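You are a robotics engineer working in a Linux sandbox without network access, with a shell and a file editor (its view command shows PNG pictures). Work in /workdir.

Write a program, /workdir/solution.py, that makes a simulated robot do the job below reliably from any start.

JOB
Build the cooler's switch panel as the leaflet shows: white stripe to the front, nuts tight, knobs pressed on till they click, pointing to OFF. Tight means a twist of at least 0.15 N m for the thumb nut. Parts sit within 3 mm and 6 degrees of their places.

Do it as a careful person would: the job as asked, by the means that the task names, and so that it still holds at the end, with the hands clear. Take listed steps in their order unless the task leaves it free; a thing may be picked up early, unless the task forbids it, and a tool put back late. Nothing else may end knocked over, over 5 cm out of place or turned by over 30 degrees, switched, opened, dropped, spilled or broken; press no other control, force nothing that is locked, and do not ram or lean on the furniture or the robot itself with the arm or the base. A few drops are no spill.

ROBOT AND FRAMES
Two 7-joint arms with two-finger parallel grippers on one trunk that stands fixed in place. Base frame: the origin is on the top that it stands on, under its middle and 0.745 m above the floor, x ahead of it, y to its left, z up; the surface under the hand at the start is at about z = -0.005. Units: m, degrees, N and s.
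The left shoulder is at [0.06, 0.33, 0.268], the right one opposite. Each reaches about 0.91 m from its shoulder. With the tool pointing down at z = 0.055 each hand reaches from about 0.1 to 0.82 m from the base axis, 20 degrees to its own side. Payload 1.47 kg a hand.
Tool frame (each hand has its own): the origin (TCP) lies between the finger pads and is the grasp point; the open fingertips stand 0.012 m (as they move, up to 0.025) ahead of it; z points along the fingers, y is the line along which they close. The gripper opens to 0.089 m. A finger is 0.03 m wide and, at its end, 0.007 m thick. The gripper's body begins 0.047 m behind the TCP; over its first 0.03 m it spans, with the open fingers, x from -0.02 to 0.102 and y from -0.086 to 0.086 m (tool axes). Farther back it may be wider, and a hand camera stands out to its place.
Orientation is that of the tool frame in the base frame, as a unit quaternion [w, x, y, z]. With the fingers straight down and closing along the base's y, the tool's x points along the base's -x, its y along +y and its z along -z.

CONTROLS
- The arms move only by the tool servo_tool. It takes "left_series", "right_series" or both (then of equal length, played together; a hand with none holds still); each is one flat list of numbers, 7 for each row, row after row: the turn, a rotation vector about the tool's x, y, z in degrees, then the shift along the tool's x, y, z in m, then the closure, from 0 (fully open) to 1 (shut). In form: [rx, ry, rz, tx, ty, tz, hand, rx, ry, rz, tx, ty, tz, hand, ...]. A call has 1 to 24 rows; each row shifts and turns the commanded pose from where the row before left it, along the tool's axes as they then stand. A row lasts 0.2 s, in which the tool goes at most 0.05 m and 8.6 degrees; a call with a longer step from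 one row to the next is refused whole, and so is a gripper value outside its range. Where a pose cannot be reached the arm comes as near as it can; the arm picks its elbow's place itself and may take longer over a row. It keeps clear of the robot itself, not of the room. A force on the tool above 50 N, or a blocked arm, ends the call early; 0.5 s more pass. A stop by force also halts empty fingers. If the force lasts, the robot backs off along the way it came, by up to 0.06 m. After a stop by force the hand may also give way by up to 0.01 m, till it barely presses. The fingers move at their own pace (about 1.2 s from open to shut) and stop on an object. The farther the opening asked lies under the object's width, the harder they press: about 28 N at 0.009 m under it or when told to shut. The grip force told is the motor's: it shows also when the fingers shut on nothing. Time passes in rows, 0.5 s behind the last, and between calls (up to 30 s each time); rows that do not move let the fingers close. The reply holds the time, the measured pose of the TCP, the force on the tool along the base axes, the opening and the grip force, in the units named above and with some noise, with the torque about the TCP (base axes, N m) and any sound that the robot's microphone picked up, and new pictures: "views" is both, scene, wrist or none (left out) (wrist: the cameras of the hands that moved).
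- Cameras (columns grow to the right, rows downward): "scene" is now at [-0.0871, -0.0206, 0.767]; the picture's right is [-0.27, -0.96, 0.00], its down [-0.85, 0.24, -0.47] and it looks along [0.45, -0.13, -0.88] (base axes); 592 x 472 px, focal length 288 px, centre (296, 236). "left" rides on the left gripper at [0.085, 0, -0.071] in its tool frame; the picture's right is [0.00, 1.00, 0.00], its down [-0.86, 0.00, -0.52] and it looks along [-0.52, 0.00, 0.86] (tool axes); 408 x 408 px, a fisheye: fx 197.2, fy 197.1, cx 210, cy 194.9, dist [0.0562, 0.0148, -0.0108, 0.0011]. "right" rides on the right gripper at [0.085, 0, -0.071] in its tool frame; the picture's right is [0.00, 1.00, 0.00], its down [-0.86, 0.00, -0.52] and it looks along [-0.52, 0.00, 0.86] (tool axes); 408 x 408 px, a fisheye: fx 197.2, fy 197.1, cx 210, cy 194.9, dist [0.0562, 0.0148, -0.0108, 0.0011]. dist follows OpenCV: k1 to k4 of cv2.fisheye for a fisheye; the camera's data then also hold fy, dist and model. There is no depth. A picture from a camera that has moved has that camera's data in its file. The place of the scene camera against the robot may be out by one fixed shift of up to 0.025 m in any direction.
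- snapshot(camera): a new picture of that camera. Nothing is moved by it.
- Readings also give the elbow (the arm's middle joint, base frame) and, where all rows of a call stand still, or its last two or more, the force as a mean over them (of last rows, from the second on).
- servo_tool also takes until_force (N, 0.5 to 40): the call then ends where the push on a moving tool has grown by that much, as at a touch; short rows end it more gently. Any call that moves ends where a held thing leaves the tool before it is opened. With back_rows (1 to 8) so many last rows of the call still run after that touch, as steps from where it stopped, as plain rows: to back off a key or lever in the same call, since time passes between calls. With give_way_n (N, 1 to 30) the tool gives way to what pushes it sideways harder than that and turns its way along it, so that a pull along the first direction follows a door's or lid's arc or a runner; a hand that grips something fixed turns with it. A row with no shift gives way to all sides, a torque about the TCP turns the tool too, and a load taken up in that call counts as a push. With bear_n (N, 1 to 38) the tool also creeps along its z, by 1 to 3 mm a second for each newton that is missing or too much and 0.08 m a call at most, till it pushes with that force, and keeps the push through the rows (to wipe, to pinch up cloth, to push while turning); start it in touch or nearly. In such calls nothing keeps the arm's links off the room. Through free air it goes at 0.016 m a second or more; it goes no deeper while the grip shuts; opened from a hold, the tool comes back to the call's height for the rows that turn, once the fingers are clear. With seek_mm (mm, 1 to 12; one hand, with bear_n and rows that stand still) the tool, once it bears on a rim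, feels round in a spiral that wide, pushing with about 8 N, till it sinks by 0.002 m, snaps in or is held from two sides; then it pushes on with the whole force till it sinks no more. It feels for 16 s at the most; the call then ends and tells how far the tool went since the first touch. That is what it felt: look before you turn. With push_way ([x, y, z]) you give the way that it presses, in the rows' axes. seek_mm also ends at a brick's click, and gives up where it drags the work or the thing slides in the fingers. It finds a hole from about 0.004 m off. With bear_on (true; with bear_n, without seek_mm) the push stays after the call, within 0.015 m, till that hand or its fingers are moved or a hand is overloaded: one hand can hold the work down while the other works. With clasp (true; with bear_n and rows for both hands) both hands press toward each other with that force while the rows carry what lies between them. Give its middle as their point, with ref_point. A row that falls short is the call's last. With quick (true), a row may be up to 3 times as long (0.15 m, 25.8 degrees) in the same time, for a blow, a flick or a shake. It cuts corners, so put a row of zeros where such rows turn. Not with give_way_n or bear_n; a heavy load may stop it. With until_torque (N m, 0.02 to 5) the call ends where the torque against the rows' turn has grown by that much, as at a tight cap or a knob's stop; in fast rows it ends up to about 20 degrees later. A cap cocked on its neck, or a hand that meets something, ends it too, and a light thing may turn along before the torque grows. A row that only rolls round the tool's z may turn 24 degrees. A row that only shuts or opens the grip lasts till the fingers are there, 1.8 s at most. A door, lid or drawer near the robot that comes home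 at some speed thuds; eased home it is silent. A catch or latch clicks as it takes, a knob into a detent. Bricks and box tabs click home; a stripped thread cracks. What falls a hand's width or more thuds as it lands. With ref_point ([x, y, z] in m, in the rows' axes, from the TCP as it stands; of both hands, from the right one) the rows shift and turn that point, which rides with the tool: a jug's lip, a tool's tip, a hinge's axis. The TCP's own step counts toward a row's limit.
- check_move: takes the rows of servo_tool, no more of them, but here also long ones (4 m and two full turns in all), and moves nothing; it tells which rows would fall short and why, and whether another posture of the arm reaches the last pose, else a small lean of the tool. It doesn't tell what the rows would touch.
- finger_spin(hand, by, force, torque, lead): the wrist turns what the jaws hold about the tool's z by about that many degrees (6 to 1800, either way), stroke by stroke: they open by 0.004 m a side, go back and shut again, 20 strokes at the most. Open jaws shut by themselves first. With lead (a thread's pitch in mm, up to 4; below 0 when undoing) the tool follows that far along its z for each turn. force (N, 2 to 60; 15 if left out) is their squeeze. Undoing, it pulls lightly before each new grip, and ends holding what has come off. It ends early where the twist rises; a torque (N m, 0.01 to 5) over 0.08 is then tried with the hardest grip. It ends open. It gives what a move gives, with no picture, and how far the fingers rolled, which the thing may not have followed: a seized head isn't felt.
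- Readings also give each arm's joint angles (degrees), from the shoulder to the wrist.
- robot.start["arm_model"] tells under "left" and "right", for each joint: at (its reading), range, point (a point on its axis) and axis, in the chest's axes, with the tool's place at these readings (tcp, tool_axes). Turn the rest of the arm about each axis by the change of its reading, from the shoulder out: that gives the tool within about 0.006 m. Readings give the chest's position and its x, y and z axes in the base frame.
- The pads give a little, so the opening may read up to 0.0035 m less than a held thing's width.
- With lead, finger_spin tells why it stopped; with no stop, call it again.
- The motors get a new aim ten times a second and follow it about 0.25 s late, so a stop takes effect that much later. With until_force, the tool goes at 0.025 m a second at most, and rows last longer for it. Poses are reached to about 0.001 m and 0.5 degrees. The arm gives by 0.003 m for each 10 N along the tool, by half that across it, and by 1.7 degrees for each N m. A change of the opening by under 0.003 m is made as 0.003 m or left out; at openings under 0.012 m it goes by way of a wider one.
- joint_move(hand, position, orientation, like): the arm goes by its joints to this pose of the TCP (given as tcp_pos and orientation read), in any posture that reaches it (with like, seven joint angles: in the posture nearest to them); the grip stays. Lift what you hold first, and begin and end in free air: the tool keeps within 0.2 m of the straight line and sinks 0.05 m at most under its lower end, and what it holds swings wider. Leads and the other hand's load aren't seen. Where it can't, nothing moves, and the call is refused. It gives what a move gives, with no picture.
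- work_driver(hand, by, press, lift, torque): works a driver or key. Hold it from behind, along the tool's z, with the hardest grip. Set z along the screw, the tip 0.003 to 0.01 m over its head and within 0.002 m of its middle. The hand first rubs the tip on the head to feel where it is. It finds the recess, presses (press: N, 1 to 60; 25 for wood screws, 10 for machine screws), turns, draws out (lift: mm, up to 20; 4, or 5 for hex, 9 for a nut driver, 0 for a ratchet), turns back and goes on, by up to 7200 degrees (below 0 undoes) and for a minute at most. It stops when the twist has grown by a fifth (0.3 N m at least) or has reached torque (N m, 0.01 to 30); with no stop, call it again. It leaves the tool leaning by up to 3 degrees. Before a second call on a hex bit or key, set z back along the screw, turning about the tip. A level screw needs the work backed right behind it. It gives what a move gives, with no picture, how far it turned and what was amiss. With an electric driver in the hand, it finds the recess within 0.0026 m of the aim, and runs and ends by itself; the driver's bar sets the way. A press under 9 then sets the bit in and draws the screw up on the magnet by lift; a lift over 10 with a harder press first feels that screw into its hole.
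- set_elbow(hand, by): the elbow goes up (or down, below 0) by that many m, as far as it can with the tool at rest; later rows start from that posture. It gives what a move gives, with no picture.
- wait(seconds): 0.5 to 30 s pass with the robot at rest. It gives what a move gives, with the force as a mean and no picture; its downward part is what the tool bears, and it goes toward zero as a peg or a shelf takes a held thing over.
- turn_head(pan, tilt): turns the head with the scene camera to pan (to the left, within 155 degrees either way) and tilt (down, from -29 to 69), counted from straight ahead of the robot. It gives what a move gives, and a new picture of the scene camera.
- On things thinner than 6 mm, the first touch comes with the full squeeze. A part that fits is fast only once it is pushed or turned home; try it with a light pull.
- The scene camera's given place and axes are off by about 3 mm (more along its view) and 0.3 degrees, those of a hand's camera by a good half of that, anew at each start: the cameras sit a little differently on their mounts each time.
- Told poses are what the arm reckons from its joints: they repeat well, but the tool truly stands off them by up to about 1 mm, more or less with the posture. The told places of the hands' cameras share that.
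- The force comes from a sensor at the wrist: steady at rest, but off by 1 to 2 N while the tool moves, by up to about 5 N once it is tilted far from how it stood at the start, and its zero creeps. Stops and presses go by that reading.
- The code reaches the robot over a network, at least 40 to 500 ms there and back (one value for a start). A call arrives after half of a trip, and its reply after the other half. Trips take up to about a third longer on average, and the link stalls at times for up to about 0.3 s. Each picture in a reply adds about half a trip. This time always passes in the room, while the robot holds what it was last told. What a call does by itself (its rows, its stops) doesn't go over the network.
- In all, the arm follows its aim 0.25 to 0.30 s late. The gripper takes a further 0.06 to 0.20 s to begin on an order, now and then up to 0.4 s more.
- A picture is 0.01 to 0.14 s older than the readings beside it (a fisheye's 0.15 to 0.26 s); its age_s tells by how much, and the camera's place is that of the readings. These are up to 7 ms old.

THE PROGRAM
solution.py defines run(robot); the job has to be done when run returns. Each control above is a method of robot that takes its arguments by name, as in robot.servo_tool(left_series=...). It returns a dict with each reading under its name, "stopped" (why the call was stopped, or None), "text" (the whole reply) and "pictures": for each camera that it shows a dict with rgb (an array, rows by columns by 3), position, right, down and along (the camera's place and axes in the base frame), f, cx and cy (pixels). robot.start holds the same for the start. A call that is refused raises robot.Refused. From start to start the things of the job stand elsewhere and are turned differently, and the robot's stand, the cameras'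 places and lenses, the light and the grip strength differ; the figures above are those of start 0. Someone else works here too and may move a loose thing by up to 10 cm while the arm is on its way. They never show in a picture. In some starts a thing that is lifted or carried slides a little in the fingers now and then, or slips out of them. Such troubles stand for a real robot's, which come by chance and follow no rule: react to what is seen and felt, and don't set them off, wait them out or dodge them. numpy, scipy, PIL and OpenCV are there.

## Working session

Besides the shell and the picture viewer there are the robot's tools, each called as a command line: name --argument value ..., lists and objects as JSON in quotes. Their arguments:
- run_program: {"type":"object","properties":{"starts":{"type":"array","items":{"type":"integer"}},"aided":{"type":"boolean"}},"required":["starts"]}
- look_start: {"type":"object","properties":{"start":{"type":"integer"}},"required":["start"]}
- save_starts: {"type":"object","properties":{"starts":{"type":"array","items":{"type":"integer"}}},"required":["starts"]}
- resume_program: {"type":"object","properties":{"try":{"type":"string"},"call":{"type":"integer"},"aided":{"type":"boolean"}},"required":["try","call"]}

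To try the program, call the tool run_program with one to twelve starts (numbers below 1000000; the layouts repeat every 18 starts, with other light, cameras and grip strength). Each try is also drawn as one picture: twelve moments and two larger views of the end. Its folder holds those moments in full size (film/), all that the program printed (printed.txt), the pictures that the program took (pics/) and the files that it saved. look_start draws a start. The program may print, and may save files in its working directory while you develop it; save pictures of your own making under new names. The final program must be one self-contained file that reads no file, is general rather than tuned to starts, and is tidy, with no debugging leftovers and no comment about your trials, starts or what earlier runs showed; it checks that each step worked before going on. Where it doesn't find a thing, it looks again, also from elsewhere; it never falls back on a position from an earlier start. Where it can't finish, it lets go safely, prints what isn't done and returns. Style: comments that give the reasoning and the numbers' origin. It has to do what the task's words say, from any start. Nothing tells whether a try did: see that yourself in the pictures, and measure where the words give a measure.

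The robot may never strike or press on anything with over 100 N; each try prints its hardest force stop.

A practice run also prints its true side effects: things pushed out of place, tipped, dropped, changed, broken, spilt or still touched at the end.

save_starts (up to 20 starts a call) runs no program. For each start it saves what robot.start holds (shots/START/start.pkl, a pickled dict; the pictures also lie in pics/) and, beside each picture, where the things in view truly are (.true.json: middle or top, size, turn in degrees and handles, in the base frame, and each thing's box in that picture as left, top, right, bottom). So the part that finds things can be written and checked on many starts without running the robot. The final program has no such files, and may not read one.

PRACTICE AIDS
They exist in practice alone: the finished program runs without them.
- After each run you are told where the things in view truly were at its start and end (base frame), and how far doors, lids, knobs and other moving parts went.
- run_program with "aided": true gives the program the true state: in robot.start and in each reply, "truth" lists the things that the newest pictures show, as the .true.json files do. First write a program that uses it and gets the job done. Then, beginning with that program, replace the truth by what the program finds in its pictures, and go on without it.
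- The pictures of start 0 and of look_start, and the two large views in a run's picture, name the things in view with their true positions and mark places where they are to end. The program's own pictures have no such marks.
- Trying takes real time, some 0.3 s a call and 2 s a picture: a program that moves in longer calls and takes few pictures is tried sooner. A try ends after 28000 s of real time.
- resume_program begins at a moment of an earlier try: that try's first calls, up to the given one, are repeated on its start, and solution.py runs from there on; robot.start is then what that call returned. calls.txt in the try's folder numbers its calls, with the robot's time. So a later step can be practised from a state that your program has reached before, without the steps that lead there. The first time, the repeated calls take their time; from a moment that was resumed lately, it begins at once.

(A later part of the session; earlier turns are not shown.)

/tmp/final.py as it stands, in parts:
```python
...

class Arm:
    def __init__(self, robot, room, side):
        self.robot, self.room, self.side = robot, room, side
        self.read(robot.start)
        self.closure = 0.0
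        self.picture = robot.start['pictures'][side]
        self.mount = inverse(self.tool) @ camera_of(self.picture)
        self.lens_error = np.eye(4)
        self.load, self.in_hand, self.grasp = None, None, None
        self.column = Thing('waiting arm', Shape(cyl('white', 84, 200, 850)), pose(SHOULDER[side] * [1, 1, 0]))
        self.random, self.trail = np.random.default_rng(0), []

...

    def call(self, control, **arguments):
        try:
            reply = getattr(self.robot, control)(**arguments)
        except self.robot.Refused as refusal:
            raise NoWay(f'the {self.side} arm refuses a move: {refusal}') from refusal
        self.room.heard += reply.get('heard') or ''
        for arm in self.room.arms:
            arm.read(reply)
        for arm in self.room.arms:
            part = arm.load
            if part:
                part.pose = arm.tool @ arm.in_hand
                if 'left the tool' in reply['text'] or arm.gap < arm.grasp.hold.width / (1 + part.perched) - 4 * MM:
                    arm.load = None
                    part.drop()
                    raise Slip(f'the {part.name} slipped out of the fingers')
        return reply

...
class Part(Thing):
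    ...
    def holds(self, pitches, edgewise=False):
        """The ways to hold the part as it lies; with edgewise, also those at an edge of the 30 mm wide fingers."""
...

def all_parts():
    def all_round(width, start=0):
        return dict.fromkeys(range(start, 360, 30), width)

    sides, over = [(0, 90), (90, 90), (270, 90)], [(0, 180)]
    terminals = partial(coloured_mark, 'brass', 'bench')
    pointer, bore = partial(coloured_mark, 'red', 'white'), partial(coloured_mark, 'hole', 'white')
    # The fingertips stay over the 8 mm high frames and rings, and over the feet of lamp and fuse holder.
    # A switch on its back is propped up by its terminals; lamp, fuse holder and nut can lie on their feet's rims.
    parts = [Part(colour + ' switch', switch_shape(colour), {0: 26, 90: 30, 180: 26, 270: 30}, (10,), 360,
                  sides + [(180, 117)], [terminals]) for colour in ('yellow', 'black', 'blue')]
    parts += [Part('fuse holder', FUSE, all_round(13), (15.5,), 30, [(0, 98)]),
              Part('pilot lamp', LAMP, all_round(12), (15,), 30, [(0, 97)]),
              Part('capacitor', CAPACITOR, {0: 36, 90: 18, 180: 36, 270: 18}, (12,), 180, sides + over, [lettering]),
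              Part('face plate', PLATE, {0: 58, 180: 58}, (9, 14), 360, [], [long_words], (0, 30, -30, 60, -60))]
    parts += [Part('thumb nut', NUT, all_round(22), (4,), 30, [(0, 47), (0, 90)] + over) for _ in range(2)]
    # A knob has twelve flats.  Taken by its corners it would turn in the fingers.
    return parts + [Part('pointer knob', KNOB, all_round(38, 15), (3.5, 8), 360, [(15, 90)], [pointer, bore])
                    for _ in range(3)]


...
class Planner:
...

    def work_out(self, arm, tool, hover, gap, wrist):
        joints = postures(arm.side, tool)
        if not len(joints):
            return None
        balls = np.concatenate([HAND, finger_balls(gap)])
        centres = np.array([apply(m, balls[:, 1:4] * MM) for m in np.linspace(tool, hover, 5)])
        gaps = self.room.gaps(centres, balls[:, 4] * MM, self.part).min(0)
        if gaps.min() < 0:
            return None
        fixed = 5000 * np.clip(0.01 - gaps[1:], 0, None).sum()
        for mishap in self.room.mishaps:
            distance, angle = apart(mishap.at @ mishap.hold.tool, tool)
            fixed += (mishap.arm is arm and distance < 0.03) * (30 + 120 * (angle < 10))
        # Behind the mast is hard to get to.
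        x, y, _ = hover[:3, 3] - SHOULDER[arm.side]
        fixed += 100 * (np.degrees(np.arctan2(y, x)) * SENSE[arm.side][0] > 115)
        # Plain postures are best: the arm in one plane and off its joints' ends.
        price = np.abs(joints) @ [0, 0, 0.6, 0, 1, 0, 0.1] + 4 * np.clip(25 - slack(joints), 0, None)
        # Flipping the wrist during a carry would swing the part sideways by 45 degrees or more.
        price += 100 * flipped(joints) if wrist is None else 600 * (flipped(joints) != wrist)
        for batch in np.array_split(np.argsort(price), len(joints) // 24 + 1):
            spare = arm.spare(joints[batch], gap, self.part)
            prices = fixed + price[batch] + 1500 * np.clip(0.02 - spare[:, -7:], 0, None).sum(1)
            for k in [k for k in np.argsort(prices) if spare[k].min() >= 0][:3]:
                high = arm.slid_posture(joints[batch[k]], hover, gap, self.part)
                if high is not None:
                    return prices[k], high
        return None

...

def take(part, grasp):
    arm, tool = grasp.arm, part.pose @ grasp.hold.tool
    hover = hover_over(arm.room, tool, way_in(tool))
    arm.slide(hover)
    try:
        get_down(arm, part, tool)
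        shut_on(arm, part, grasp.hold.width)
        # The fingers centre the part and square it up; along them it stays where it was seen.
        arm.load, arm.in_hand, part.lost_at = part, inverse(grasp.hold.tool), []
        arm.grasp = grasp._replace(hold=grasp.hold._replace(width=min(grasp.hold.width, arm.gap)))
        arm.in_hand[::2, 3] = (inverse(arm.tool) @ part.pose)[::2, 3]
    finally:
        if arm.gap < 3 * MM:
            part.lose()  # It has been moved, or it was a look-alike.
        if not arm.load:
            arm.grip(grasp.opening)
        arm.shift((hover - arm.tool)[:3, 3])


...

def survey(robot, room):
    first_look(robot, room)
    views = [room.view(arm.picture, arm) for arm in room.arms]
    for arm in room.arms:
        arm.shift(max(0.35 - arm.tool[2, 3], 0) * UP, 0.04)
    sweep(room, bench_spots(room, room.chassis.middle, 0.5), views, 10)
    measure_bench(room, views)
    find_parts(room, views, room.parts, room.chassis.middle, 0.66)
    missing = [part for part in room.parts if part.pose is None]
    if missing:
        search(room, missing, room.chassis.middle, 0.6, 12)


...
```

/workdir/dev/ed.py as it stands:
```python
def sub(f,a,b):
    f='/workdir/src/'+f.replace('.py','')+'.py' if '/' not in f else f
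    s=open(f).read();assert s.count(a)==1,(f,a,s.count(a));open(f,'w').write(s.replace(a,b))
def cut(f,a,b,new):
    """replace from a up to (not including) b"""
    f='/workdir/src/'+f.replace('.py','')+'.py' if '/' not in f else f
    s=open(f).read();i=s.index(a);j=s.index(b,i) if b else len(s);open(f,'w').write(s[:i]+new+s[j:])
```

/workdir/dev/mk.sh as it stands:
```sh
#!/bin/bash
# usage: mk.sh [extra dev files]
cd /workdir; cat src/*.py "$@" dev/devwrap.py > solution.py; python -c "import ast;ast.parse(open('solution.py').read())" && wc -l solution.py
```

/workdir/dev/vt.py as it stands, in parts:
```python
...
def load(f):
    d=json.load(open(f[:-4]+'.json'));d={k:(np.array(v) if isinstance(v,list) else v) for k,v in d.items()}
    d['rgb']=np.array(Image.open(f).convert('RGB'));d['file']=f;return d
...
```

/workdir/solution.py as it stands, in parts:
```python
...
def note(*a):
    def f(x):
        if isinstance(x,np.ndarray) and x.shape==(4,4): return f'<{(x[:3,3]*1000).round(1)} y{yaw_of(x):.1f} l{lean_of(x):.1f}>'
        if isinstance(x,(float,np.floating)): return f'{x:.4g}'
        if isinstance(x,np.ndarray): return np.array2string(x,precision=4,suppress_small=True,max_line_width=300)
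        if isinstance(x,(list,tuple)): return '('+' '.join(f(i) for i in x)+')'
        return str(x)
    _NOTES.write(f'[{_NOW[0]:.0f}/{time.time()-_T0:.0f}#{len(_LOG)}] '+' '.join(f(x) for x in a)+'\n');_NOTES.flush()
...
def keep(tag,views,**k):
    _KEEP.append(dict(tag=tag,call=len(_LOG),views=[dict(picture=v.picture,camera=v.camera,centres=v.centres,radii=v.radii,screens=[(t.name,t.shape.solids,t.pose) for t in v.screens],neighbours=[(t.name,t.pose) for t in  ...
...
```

```bash
cd /workdir/dev && cat > e5.py <<'EOF'
from ed import *
sub('f_arm', "class Arm:\n", 'class Arm:\n    """One arm with its latest readings and, as its load, the part that it holds."""\n\n')
sub('f_arm', "    def call(self, control, **arguments):\n", '    def call(self, control, **arguments):\n        """Calls one of the robot\'s controls, takes in the readings and notices a lost load."""\n')
sub('h_parts', "def all_parts():\n", 'def all_parts():\n    """The twelve loose parts that the leaflet lists."""\n')
sub('i_plan', "    def work_out(self, arm, tool, hover, gap, wrist):\n", '    def work_out(self, arm, tool, hover, gap, wrist):\n        """Tight places, earlier mishaps at this pose and awkward postures raise the price."""\n')
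sub('j_work', "def take(part, grasp):\n", 'def take(part, grasp):\n    """Grips a measured part and lifts it.  The hand comes up again whether or not that has worked."""\n')
sub('j_work', "def survey(robot, room):\n", 'def survey(robot, room):\n    """Finds the chassis and the parts, with a second round of views for any that the first one misses."""\n')
EOF
python e5.py; cd ..; python dev/final.py /workdir/solution.py; grep -c "note(\|keep(" solution.py; tail -42 solution.py
```

```text
2246 lines
undefined set()
3 blank 0
0
            print(f'Trying again: {trouble}.')
            if room.doing and not isinstance(trouble, Slip):
                room.mishaps.append(room.doing)
    raise Unfinished('forty goes did not do it')


def survey(robot, room):
    """Finds the chassis and the parts, with a second round of views for any that the first one misses."""
    first_look(robot, room)
    views = [room.view(arm.picture, arm) for arm in room.arms]
    for arm in room.arms:
        arm.shift(max(0.35 - arm.tool[2, 3], 0) * UP, 0.04)
    sweep(room, bench_spots(room, room.chassis.middle, 0.5), views, 10)
    measure_bench(room, views)
    find_parts(room, views, room.parts, room.chassis.middle, 0.66)
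    missing = [part for part in room.parts if part.pose is None]
    if missing:
        search(room, missing, room.chassis.middle, 0.6, 12)


def stand_clear(room):
    """Draws both arms up, away from the panel."""
    for arm in room.arms:
        arm.withdraw(arm.other.joints[None])
    return True


def run(robot):
    room, steps = Room(robot), leaflet_steps()
    try:
        survey(robot, room)
        while steps:
            part = persist(room, fill, steps[0])
            for step in steps[0].finish:
                persist(room, step, part)
            del steps[0]
        print('The panel is built.')
    except (Trouble, Unfinished) as reason:
        print(f'Stopped, because {reason}.  Not done: {", ".join(seat.name for seat in steps)}.')
    finally:
        with suppress(Unfinished):
            persist(room, stand_clear)
```

run_program --starts '[1000,1001,1002,1003,1004,1005,1006,1007,1008,1009,1010,1011]'

```text
start 1000: the program ran to its end; ended at 1160 s after 630 calls; force stops 0; side effects: none; picture: runs/030_start1000/film.png
truly, at the start (base frame, m): blue switch middle [0.411, 0.52, 0.019], turned -122.0 degrees; black switch middle [0.667, 0.468, 0.019], turned 90.0 degrees; yellow switch middle [0.448, 0.461, 0.019], turned 12.0 degrees; capacitor middle [0.497, 0.328, 0.01], turned -92.0 degrees; pilot lamp middle [0.727, 0.302, 0.015], turned 130.0 degrees; fuse holder middle [0.795, 0.311, 0.015], turned 115.0 degrees; face plate middle [0.421, 0.12, 0.012], turned 54.0 degrees; thumb nut middle [0.253, 0.071, 0.006], turned -77.0 degrees; thumb nut middle [0.235, -0.05, 0.006], turned -43.0 degrees; pointer knob middle [0.137, 0.184, 0.008], turned -100.0 degrees; pointer knob middle [0.065, 0.116, 0.008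], turned -164.0 degrees; pointer knob middle [0.151, 0.047, 0.008], turned -148.0 degrees; panel leaflet middle [0.583, 0.035, 0.132], turned -133.0 degrees; panel chassis middle [0.344, 0.258, 0.03], turned -133.0 degrees
truly, at the end (base frame, m): black switch middle [0.347, 0.254, 0.03], turned -133.0 degrees; yellow switch middle [0.297, 0.201, 0.03], turned -133.0 degrees; pilot lamp middle [0.368, 0.283, 0.026], turned 147.0 degrees; fuse holder middle [0.319, 0.231, 0.026], turned 12.0 degrees; face plate middle [0.343, 0.257, 0.023], turned -134.0 degrees; thumb nut middle [0.25, 0.158, 0.043], turned -72.0 degrees; thumb nut middle [0.438, 0.357, 0.043], turned 24.0 degrees; pointer knob middle [0.344, 0.257, 0.049], turned -133.0 degrees; pointer knob middle [0.294, 0.204, 0.049], turned -134.0 degrees; pointer knob middle [0.393, 0.31, 0.049], turned -134.0 degrees
The panel is built.

start 1001: the program ran to its end; ended at 1066 s after 625 calls; force stops 0; side effects: none; picture: runs/030_start1001/film.png
truly, at the start (base frame, m): blue switch middle [0.225, -0.033, 0.016], turned 67.0 degrees; black switch middle [0.245, 0.101, 0.016], turned -34.0 degrees; yellow switch middle [0.275, -0.253, 0.016], turned 10.0 degrees; capacitor middle [0.199, -0.214, 0.006], turned -117.0 degrees; pilot lamp middle [0.078, 0.064, 0.011], turned 119.0 degrees; fuse holder middle [0.153, -0.01, 0.012], turned 91.0 degrees; face plate middle [0.461, -0.178, 0.009], turned -54.0 degrees; thumb nut middle [0.563, -0.345, 0.003], turned 16.0 degrees; thumb nut middle [0.698, -0.399, 0.003], turned 75.0 degrees; pointer knob middle [0.508, -0.41, 0.005], turned 9.0 degrees; pointer knob middle [0.629, -0.432, 0.005], turned -90.0 degrees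; pointer knob middle [0.51, -0.565, 0.005], turned -96.0 degrees; panel leaflet middle [0.565, 0.017, 0.129], turned -44.0 degrees; panel chassis middle [0.377, -0.239, 0.026], turned -47.0 degrees
truly, at the end (base frame, m): blue switch middle [0.332, -0.183, 0.027], turned -47.0 degrees; black switch middle [0.381, -0.236, 0.027], turned -47.0 degrees; yellow switch middle [0.43, -0.289, 0.027], turned -47.0 degrees; pilot lamp middle [0.353, -0.212, 0.022], turned 12.0 degrees; fuse holder middle [0.403, -0.265, 0.023], turned 76.0 degrees; face plate middle [0.378, -0.238, 0.02], turned -47.0 degrees; thumb nut middle [0.285, -0.138, 0.04], turned 46.0 degrees; thumb nut middle [0.471, -0.339, 0.04], turned 80.0 degrees; pointer knob middle [0.427, -0.292, 0.045], turned -47.0 degrees; pointer knob middle [0.378, -0.239, 0.045], turned -47.0 degrees; pointer knob middle [0.329, -0.186, 0.045], turned -48.0 degrees
The panel is built.

start 1002: the program ran to its end; ended at 1173 s after 675 calls; force stops 0; side effects: none; picture: runs/030_start1002/film.png
truly, at the start (base frame, m): blue switch middle [0.338, 0.291, 0.012], turned -111.0 degrees; black switch middle [0.36, 0.351, 0.012], turned -73.0 degrees; yellow switch middle [0.369, 0.167, 0.012], turned -92.0 degrees; capacitor middle [0.299, 0.224, 0.003], turned 23.0 degrees; pilot lamp middle [0.223, 0.268, 0.008], turned 134.0 degrees; fuse holder middle [0.234, 0.185, 0.008], turned 6.0 degrees; face plate middle [0.361, -0.056, 0.005], turned -88.0 degrees; thumb nut middle [0.347, -0.266, -0.001], turned 10.0 degrees; thumb nut middle [0.308, -0.38, -0.001], turned 3.0 degrees; pointer knob middle [0.167, -0.25, 0.001], turned -49.0 degrees; pointer knob middle [0.212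, -0.332, 0.001], turned -174.0 degrees; pointer knob middle [0.22, -0.415, 0.001], turned -95.0 degrees; panel leaflet middle [0.547, -0.027, 0.125], turned -90.0 degrees; panel chassis middle [0.214, -0.033, 0.023], turned -92.0 degrees
truly, at the end (base frame, m): pilot lamp middle [0.216, 0.003, 0.019], turned 133.0 degrees; fuse holder middle [0.214, -0.069, 0.019], turned 34.0 degrees; face plate middle [0.214, -0.034, 0.016], turned -92.0 degrees; thumb nut middle [0.219, 0.104, 0.036], turned 58.0 degrees; thumb nut middle [0.21, -0.17, 0.036], turned 2.0 degrees; pointer knob middle [0.212, -0.105, 0.041], turned -92.0 degrees; pointer knob middle [0.217, 0.039, 0.041], turned -91.0 degrees; pointer knob middle [0.215, -0.033, 0.041], turned -92.0 degrees
Trying again: the left arm refuses the move.
Trying again: the left arm refuses the move.
The panel is built.

start 1003: the program ran to its end; ended at 1125 s after 645 calls; force stops 0; side effects: none; picture: runs/030_start1003/film.png
truly, at the start (base frame, m): blue switch middle [0.159, -0.003, 0.017], turned -164.0 degrees; black switch middle [0.309, 0.164, 0.017], turned 145.0 degrees; yellow switch middle [0.14, -0.185, 0.017], turned -96.0 degrees; capacitor middle [0.291, -0.128, 0.007], turned -91.0 degrees; pilot lamp middle [0.381, -0.363, 0.012], turned 102.0 degrees; fuse holder middle [0.401, -0.065, 0.013], turned 96.0 degrees; face plate middle [0.325, -0.341, 0.01], turned -90.0 degrees; thumb nut middle [0.376, -0.558, 0.004], turned 10.0 degrees; thumb nut middle [0.36, -0.667, 0.004], turned 19.0 degrees; pointer knob middle [0.167, -0.479, 0.006], turned -38.0 degrees; pointer knob middle [0.272, -0.583, 0.006], turned -161.0 degrees; pointer knob middle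 [0.228, -0.703, 0.006], turned -42.0 degrees; panel leaflet middle [0.545, -0.374, 0.129], turned -88.0 degrees; panel chassis middle [0.247, -0.315, 0.027], turned -91.0 degrees
truly, at the end (base frame, m): yellow switch middle [0.249, -0.387, 0.028], turned -91.0 degrees; pilot lamp middle [0.248, -0.279, 0.023], turned 100.0 degrees; fuse holder middle [0.247, -0.351, 0.024], turned 65.0 degrees; face plate middle [0.248, -0.316, 0.021], turned -91.0 degrees; thumb nut middle [0.25, -0.178, 0.041], turned 92.0 degrees; thumb nut middle [0.245, -0.452, 0.041], turned 68.0 degrees; pointer knob middle [0.245, -0.387, 0.046], turned -91.0 degrees; pointer knob middle [0.249, -0.243, 0.046], turned -91.0 degrees; pointer knob middle [0.248, -0.315, 0.046], turned -91.0 degrees
The panel is built.

start 1004: the program ran to its end; ended at 1148 s after 656 calls; force stops 0; side effects: none; picture: runs/030_start1004/film.png
truly, at the start (base frame, m): blue switch middle [0.095, -0.182, 0.014], turned -44.0 degrees; black switch middle [0.053, 0.158, 0.014], turned -156.0 degrees; yellow switch middle [0.187, -0.049, 0.014], turned -41.0 degrees; capacitor middle [0.067, -0.078, 0.004], turned 154.0 degrees; pilot lamp middle [0.256, -0.24, 0.009], turned 126.0 degrees; fuse holder middle [0.126, 0.021, 0.01], turned -122.0 degrees; face plate middle [0.35, -0.123, 0.007], turned -45.0 degrees; thumb nut middle [0.513, -0.233, 0.001], turned 23.0 degrees; thumb nut middle [0.596, -0.315, 0.001], turned 30.0 degrees; pointer knob middle [0.488, -0.305, 0.003], turned -73.0 degrees; pointer knob middle [0.527, -0.432, 0.003], turned -115.0 degrees; pointer knob middle [0.658, -0.463, 0.003], turned -12.0 degrees; panel leaflet middle [0.565, 0.002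, 0.126], turned -50.0 degrees; panel chassis middle [0.308, -0.216, 0.024], turned -49.0 degrees
truly, at the end (base frame, m): blue switch middle [0.264, -0.159, 0.025], turned -49.0 degrees; black switch middle [0.312, -0.214, 0.025], turned -49.0 degrees; yellow switch middle [0.358, -0.269, 0.025], turned -49.0 degrees; pilot lamp middle [0.286, -0.188, 0.02], turned 141.0 degrees; fuse holder middle [0.332, -0.243, 0.021], turned -142.0 degrees; face plate middle [0.309, -0.216, 0.018], turned -49.0 degrees; thumb nut middle [0.22, -0.112, 0.038], turned 82.0 degrees; thumb nut middle [0.398, -0.32, 0.038], turned 29.0 degrees; pointer knob middle [0.355, -0.271, 0.043], turned -49.0 degrees; pointer knob middle [0.261, -0.161, 0.043], turned -49.0 degrees; pointer knob middle [0.309, -0.216, 0.043], turned -49.0 degrees
Trying again: the fingers shut to 0 mm, which is not the width of the pilot lamp.
The panel is built.

start 1005: the program ran to its end; ended at 1120 s after 667 calls; force stops 0; side effects: none; picture: runs/030_start1005/film.png
truly, at the start (base frame, m): blue switch middle [0.187, -0.034, 0.016], turned -104.0 degrees; black switch middle [0.023, -0.115, 0.016], turned 176.0 degrees; yellow switch middle [0.137, -0.118, 0.016], turned -82.0 degrees; capacitor middle [0.253, -0.098, 0.007], turned -27.0 degrees; pilot lamp middle [0.066, -0.031, 0.012], turned -77.0 degrees; fuse holder middle [0.133, -0.278, 0.012], turned 52.0 degrees; face plate middle [0.462, -0.237, 0.009], turned 136.0 degrees; thumb nut middle [0.542, -0.409, 0.003], turned 29.0 degrees; thumb nut middle [0.619, -0.397, 0.003], turned 17.0 degrees; pointer knob middle [0.385, -0.5, 0.005], turned -13.0 degrees; pointer knob middle [0.55, -0.476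, 0.005], turned -92.0 degrees; pointer knob middle [0.611, -0.515, 0.005], turned -44.0 degrees; panel leaflet middle [0.606, -0.133, 0.129], turned -50.0 degrees; panel chassis middle [0.327, -0.272, 0.027], turned -51.0 degrees
truly, at the end (base frame, m): black switch middle [0.33, -0.27, 0.027], turned -51.0 degrees; pilot lamp middle [0.305, -0.244, 0.023], turned -130.0 degrees; fuse holder middle [0.35, -0.3, 0.023], turned -60.0 degrees; face plate middle [0.328, -0.273, 0.02], turned -51.0 degrees; thumb nut middle [0.242, -0.166, 0.04], turned 88.0 degrees; thumb nut middle [0.414, -0.379, 0.04], turned 18.0 degrees; pointer knob middle [0.282, -0.216, 0.045], turned -51.0 degrees; pointer knob middle [0.327, -0.273, 0.045], turned -51.0 degrees; pointer knob middle [0.372, -0.329, 0.045], turned -51.0 degrees
The panel is built.

start 1006: the program ran to its end; ended at 1057 s after 649 calls; force stops 0; side effects: none; picture: runs/030_start1006/film.png
truly, at the start (base frame, m): blue switch middle [0.157, -0.172, 0.02], turned -55.0 degrees; black switch middle [0.193, 0.118, 0.02], turned -54.0 degrees; yellow switch middle [0.325, -0.025, 0.02], turned -61.0 degrees; capacitor middle [0.402, -0.003, 0.01], turned -62.0 degrees; pilot lamp middle [0.259, -0.248, 0.015], turned 150.0 degrees; fuse holder middle [0.015, -0.149, 0.016], turned -4.0 degrees; face plate middle [0.531, -0.167, 0.013], turned 133.0 degrees; thumb nut middle [0.617, -0.369, 0.007], turned 59.0 degrees; thumb nut middle [0.743, -0.373, 0.007], turned 82.0 degrees; pointer knob middle [0.512, -0.491, 0.009], turned 15.0 degrees; pointer knob middle [0.651, -0.453, 0.009], turned -58.0 degrees; pointer knob middle [0.723, -0.502, 0.009], turned -3.0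 degrees; panel leaflet middle [0.628, 0.001, 0.132], turned -42.0 degrees; panel chassis middle [0.404, -0.246, 0.03], turned -42.0 degrees
truly, at the end (base frame, m): blue switch middle [0.354, -0.195, 0.031], turned -42.0 degrees; black switch middle [0.406, -0.243, 0.031], turned -42.0 degrees; capacitor middle [0.322, -0.172, 0.021], turned -42.0 degrees; pilot lamp middle [0.378, -0.222, 0.026], turned -163.0 degrees; face plate middle [0.405, -0.246, 0.024], turned -42.0 degrees; thumb nut middle [0.302, -0.154, 0.044], turned 98.0 degrees; thumb nut middle [0.505, -0.338, 0.044], turned 62.0 degrees; pointer knob middle [0.351, -0.198, 0.049], turned -42.0 degrees; pointer knob middle [0.403, -0.246, 0.049], turned -44.0 degrees; pointer knob middle [0.457, -0.295, 0.049], turned -42.0 degrees
Trying again: the fingers shut to 0 mm, which is not the width of the pilot lamp.
The panel is built.

start 1007: the program ran to its end; ended at 1312 s after 784 calls; force stops 0; side effects: none; picture: runs/030_start1007/film.png
truly, at the start (base frame, m): blue switch middle [0.287, -0.109, 0.015], turned -55.0 degrees; black switch middle [0.186, -0.006, 0.015], turned 69.0 degrees; yellow switch middle [0.177, -0.137, 0.015], turned 148.0 degrees; capacitor middle [0.394, -0.249, 0.006], turned -48.0 degrees; pilot lamp middle [0.367, -0.196, 0.011], turned 180.0 degrees; fuse holder middle [0.235, -0.083, 0.011], turned -51.0 degrees; face plate middle [0.295, -0.347, 0.008], turned -93.0 degrees; thumb nut middle [0.38, -0.513, 0.002], turned -38.0 degrees; thumb nut middle [0.382, -0.593, 0.002], turned 111.0 degrees; pointer knob middle [0.141, -0.541, 0.004], turned -29.0 degrees; pointer knob middle [0.164, -0.635, 0.004], turned -111.0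 degrees; pointer knob middle [0.317, -0.639, 0.004], turned 123.0 degrees; panel leaflet middle [0.534, -0.312, 0.128], turned -94.0 degrees; panel chassis middle [0.214, -0.332, 0.026], turned -95.0 degrees
truly, at the end (base frame, m): yellow switch middle [0.213, -0.405, 0.026], turned -95.0 degrees; pilot lamp middle [0.218, -0.297, 0.022], turned 145.0 degrees; fuse holder middle [0.212, -0.369, 0.022], turned -85.0 degrees; face plate middle [0.216, -0.333, 0.019], turned -94.0 degrees; thumb nut middle [0.204, -0.469, 0.039], turned 5.0 degrees; thumb nut middle [0.226, -0.196, 0.039], turned -118.0 degrees; pointer knob middle [0.209, -0.405, 0.045], turned -95.0 degrees; pointer knob middle [0.215, -0.333, 0.045], turned -94.0 degrees; pointer knob middle [0.221, -0.26, 0.045], turned -95.0 degrees
Trying again: the left hand cannot get down with the face plate.
Trying again: the left hand cannot get down with the face plate.
Trying again: the left hand cannot get down with the face plate.
Trying again: the left hand cannot get down with the face plate.
The panel is built.

start 1008: the program ran to its end; ended at 1013 s after 631 calls; force stops 0; side effects: none; picture: runs/030_start1008/film.png
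truly, at the start (base frame, m): blue switch middle [0.057, -0.129, 0.013], turned -38.0 degrees; black switch middle [0.157, 0.031, 0.013], turned 91.0 degrees; yellow switch middle [0.215, -0.022, 0.013], turned 100.0 degrees; capacitor middle [0.263, 0.204, 0.003], turned 14.0 degrees; pilot lamp middle [0.139, -0.088, 0.008], turned 14.0 degrees; fuse holder middle [0.125, -0.023, 0.009], turned -141.0 degrees; face plate middle [0.41, -0.101, 0.006], turned -47.0 degrees; thumb nut middle [0.523, -0.268, 0.0], turned 109.0 degrees; thumb nut middle [0.549, -0.355, 0.0], turned 61.0 degrees; pointer knob middle [0.439, -0.429, 0.002], turned -90.0 degrees; pointer knob middle [0.505, -0.527, 0.002], turned -93.0 degrees; pointer knob middle [0.686, -0.517, 0.002], turned -7.0 degrees; panel leaflet middle [0.546, 0.038, 0.125], turned -44.0 degrees; panel chassis middle [0.351, -0.242, 0.023], turned -43.0 degrees
truly, at the end (base frame, m): blue switch middle [0.302, -0.191, 0.024], turned -43.0 degrees; black switch middle [0.354, -0.24, 0.024], turned -43.0 degrees; yellow switch middle [0.407, -0.289, 0.024], turned -43.0 degrees; pilot lamp middle [0.325, -0.218, 0.019], turned 31.0 degrees; fuse holder middle [0.378, -0.267, 0.02], turned -33.0 degrees; face plate middle [0.351, -0.243, 0.017], turned -43.0 degrees; thumb nut middle [0.251, -0.149, 0.037], turned 138.0 degrees; thumb nut middle [0.452, -0.336, 0.037], turned 38.0 degrees; pointer knob middle [0.299, -0.194, 0.042], turned -43.0 degrees; pointer knob middle [0.352, -0.243, 0.042], turned -43.0 degrees; pointer knob middle [0.404, -0.292, 0.042], turned -44.0 degrees
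The panel is built.

start 1009: the program ran to its end; ended at 1066 s after 683 calls; force stops 0; side effects: none; picture: runs/030_start1009/film.png
truly, at the start (base frame, m): blue switch middle [0.124, 0.648, 0.013], turned -55.0 degrees; black switch middle [0.229, 0.69, 0.013], turned 91.0 degrees; yellow switch middle [0.069, 0.541, 0.013], turned 40.0 degrees; capacitor middle [0.084, 0.443, 0.004], turned 104.0 degrees; pilot lamp middle [0.268, 0.626, 0.009], turned 152.0 degrees; fuse holder middle [0.231, 0.738, 0.009], turned 112.0 degrees; face plate middle [0.324, 0.423, 0.006], turned -89.0 degrees; thumb nut middle [0.318, 0.111, 0.0], turned 14.0 degrees; thumb nut middle [0.34, 0.027, 0.0], turned 21.0 degrees; pointer knob middle [0.338, 0.2, 0.002], turned -64.0 degrees; pointer knob middle [0.241, 0.114, 0.002], turned -104.0 degrees; pointer knob middle [0.18, -0.024, 0.002], turned -67.0 degrees; panel leaflet middle [0.495, 0.221, 0.126], turned -88.0 degrees; panel chassis middle [0.224, 0.33, 0.024], turned -86.0 degrees
truly, at the end (base frame, m): blue switch middle [0.222, 0.404, 0.024], turned -86.0 degrees; black switch middle [0.227, 0.332, 0.024], turned -86.0 degrees; yellow switch middle [0.232, 0.259, 0.024], turned -86.0 degrees; pilot lamp middle [0.221, 0.367, 0.02], turned 96.0 degrees; fuse holder middle [0.226, 0.295, 0.02], turned 59.0 degrees; face plate middle [0.223, 0.332, 0.017], turned -86.0 degrees; thumb nut middle [0.214, 0.468, 0.037], turned 69.0 degrees; thumb nut middle [0.233, 0.194, 0.037], turned 15.0 degrees; pointer knob middle [0.223, 0.331, 0.043], turned -87.0 degrees; pointer knob middle [0.218, 0.403, 0.043], turned -86.0 degrees; pointer knob middle [0.228, 0.259, 0.043], turned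 -86.0 degrees
Trying again: the fingers shut to 0 mm, which is not the width of the fuse holder.
The panel is built.

start 1010: the program ran to its end; ended at 1293 s after 641 calls; force stops 0; side effects: none; picture: runs/030_start1010/film.png
truly, at the start (base frame, m): blue switch middle [0.317, -0.023, 0.014], turned -24.0 degrees; black switch middle [0.102, -0.02, 0.014], turned 111.0 degrees; yellow switch middle [0.251, -0.09, 0.014], turned 142.0 degrees; capacitor middle [0.217, 0.027, 0.005], turned -56.0 degrees; pilot lamp middle [0.477, -0.074, 0.01], turned 146.0 degrees; fuse holder middle [0.062, 0.082, 0.01], turned 163.0 degrees; face plate middle [0.455, -0.193, 0.007], turned -51.0 degrees; thumb nut middle [0.617, -0.29, 0.001], turned -55.0 degrees; thumb nut middle [0.691, -0.326, 0.001], turned 13.0 degrees; pointer knob middle [0.565, -0.388, 0.003], turned 4.0 degrees; pointer knob middle [0.455, -0.547, 0.003], turned -97.0 degrees; pointer knob middle [0.536, -0.586, 0.003], turned -27.0 degrees; panel leaflet middle [0.575, 0.007, 0.127], turned -48.0 degrees; panel chassis middle [0.37, -0.259, 0.025], turned -47.0 degrees
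truly, at the end (base frame, m): blue switch middle [0.325, -0.204, 0.025], turned -47.0 degrees; black switch middle [0.373, -0.257, 0.025], turned -47.0 degrees; yellow switch middle [0.423, -0.31, 0.025], turned -47.0 degrees; pilot lamp middle [0.347, -0.232, 0.021], turned -141.0 degrees; fuse holder middle [0.396, -0.285, 0.021], turned 56.0 degrees; face plate middle [0.371, -0.259, 0.018], turned -47.0 degrees; thumb nut middle [0.278, -0.159, 0.038], turned -25.0 degrees; thumb nut middle [0.464, -0.36, 0.038], turned 16.0 degrees; pointer knob middle [0.322, -0.207, 0.043], turned -47.0 degrees; pointer knob middle [0.42, -0.313, 0.043], turned -47.0 degrees; pointer knob middle [0.371, -0.259, 0.043], turned -47.0 degrees
Trying again: the pointer knob slipped out of the fingers.
The panel is built.

start 1011: the program ran to its end; ended at 1160 s after 638 calls; force stops 0; side effects: none; picture: runs/030_start1011/film.png
truly, at the start (base frame, m): blue switch middle [0.194, -0.023, 0.012], turned 48.0 degrees; black switch middle [0.076, -0.133, 0.012], turned -100.0 degrees; yellow switch middle [0.207, -0.107, 0.012], turned -114.0 degrees; capacitor middle [0.214, 0.064, 0.003], turned 65.0 degrees; pilot lamp middle [0.062, 0.117, 0.008], turned 142.0 degrees; fuse holder middle [0.108, -0.183, 0.008], turned 173.0 degrees; face plate middle [0.383, -0.138, 0.005], turned -54.0 degrees; thumb nut middle [0.52, -0.285, -0.001], turned 50.0 degrees; thumb nut middle [0.636, -0.382, -0.001], turned 13.0 degrees; pointer knob middle [0.576, -0.359, 0.001], turned -48.0 degrees; pointer knob middle [0.429, -0.54, 0.001], turned -61.0 degrees; pointer knob middle [0.603, -0.487, 0.001], turned -61.0 degrees; panel leaflet middle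 [0.55, -0.024, 0.125], turned -39.0 degrees; panel chassis middle [0.355, -0.258, 0.023], turned -49.0 degrees
truly, at the end (base frame, m): blue switch middle [0.312, -0.202, 0.023], turned -49.0 degrees; black switch middle [0.359, -0.257, 0.023], turned -49.0 degrees; yellow switch middle [0.406, -0.311, 0.023], turned -49.0 degrees; pilot lamp middle [0.333, -0.232, 0.019], turned 6.0 degrees; fuse holder middle [0.379, -0.286, 0.019], turned -176.0 degrees; face plate middle [0.355, -0.259, 0.016], turned -49.0 degrees; thumb nut middle [0.266, -0.155, 0.036], turned 77.0 degrees; thumb nut middle [0.445, -0.363, 0.036], turned 13.0 degrees; pointer knob middle [0.356, -0.26, 0.042], turned -49.0 degrees; pointer knob middle [0.309, -0.205, 0.042], turned -49.0 degrees; pointer knob middle [0.403, -0.314, 0.042], turned -49.0 degrees
The panel is built.
```

View /workdir/runs/030_start1007/film.png

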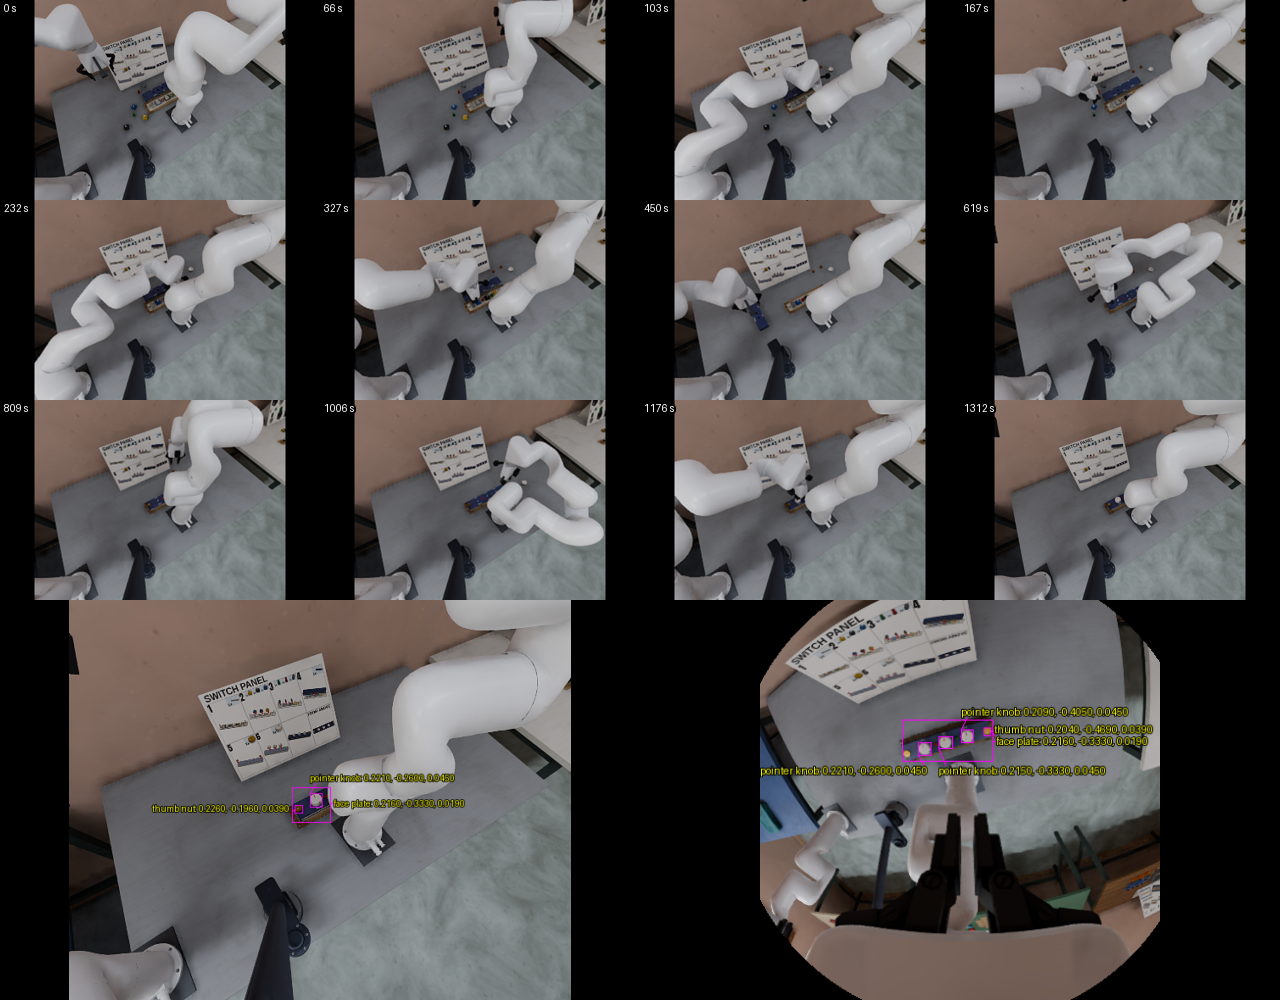

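```bash
cd /workdir && cp solution.py dev/solution_030.py; cat runs/030_start1007/printed.txt; ls runs/030_start1007 runs/030_start1007/film
```

```text
Trying again: the left hand cannot get down with the face plate.
Trying again: the left hand cannot get down with the face plate.
Trying again: the left hand cannot get down with the face plate.
Trying again: the left hand cannot get down with the face plate.
The panel is built.
runs/030_start1007:
calls.txt
film
film.png
pics
printed.txt
solution.py

runs/030_start1007/film:
00_0s.png
01_66s.png
02_103s.png
03_167s.png
04_232s.png
05_327s.png
06_450s.png
07_619s.png
08_809s.png
09_1006s.png
10_1176s.png
11_1312s.png
```

```bash
cd /workdir && dev/mk.sh
```

```text
2325 solution.py
```

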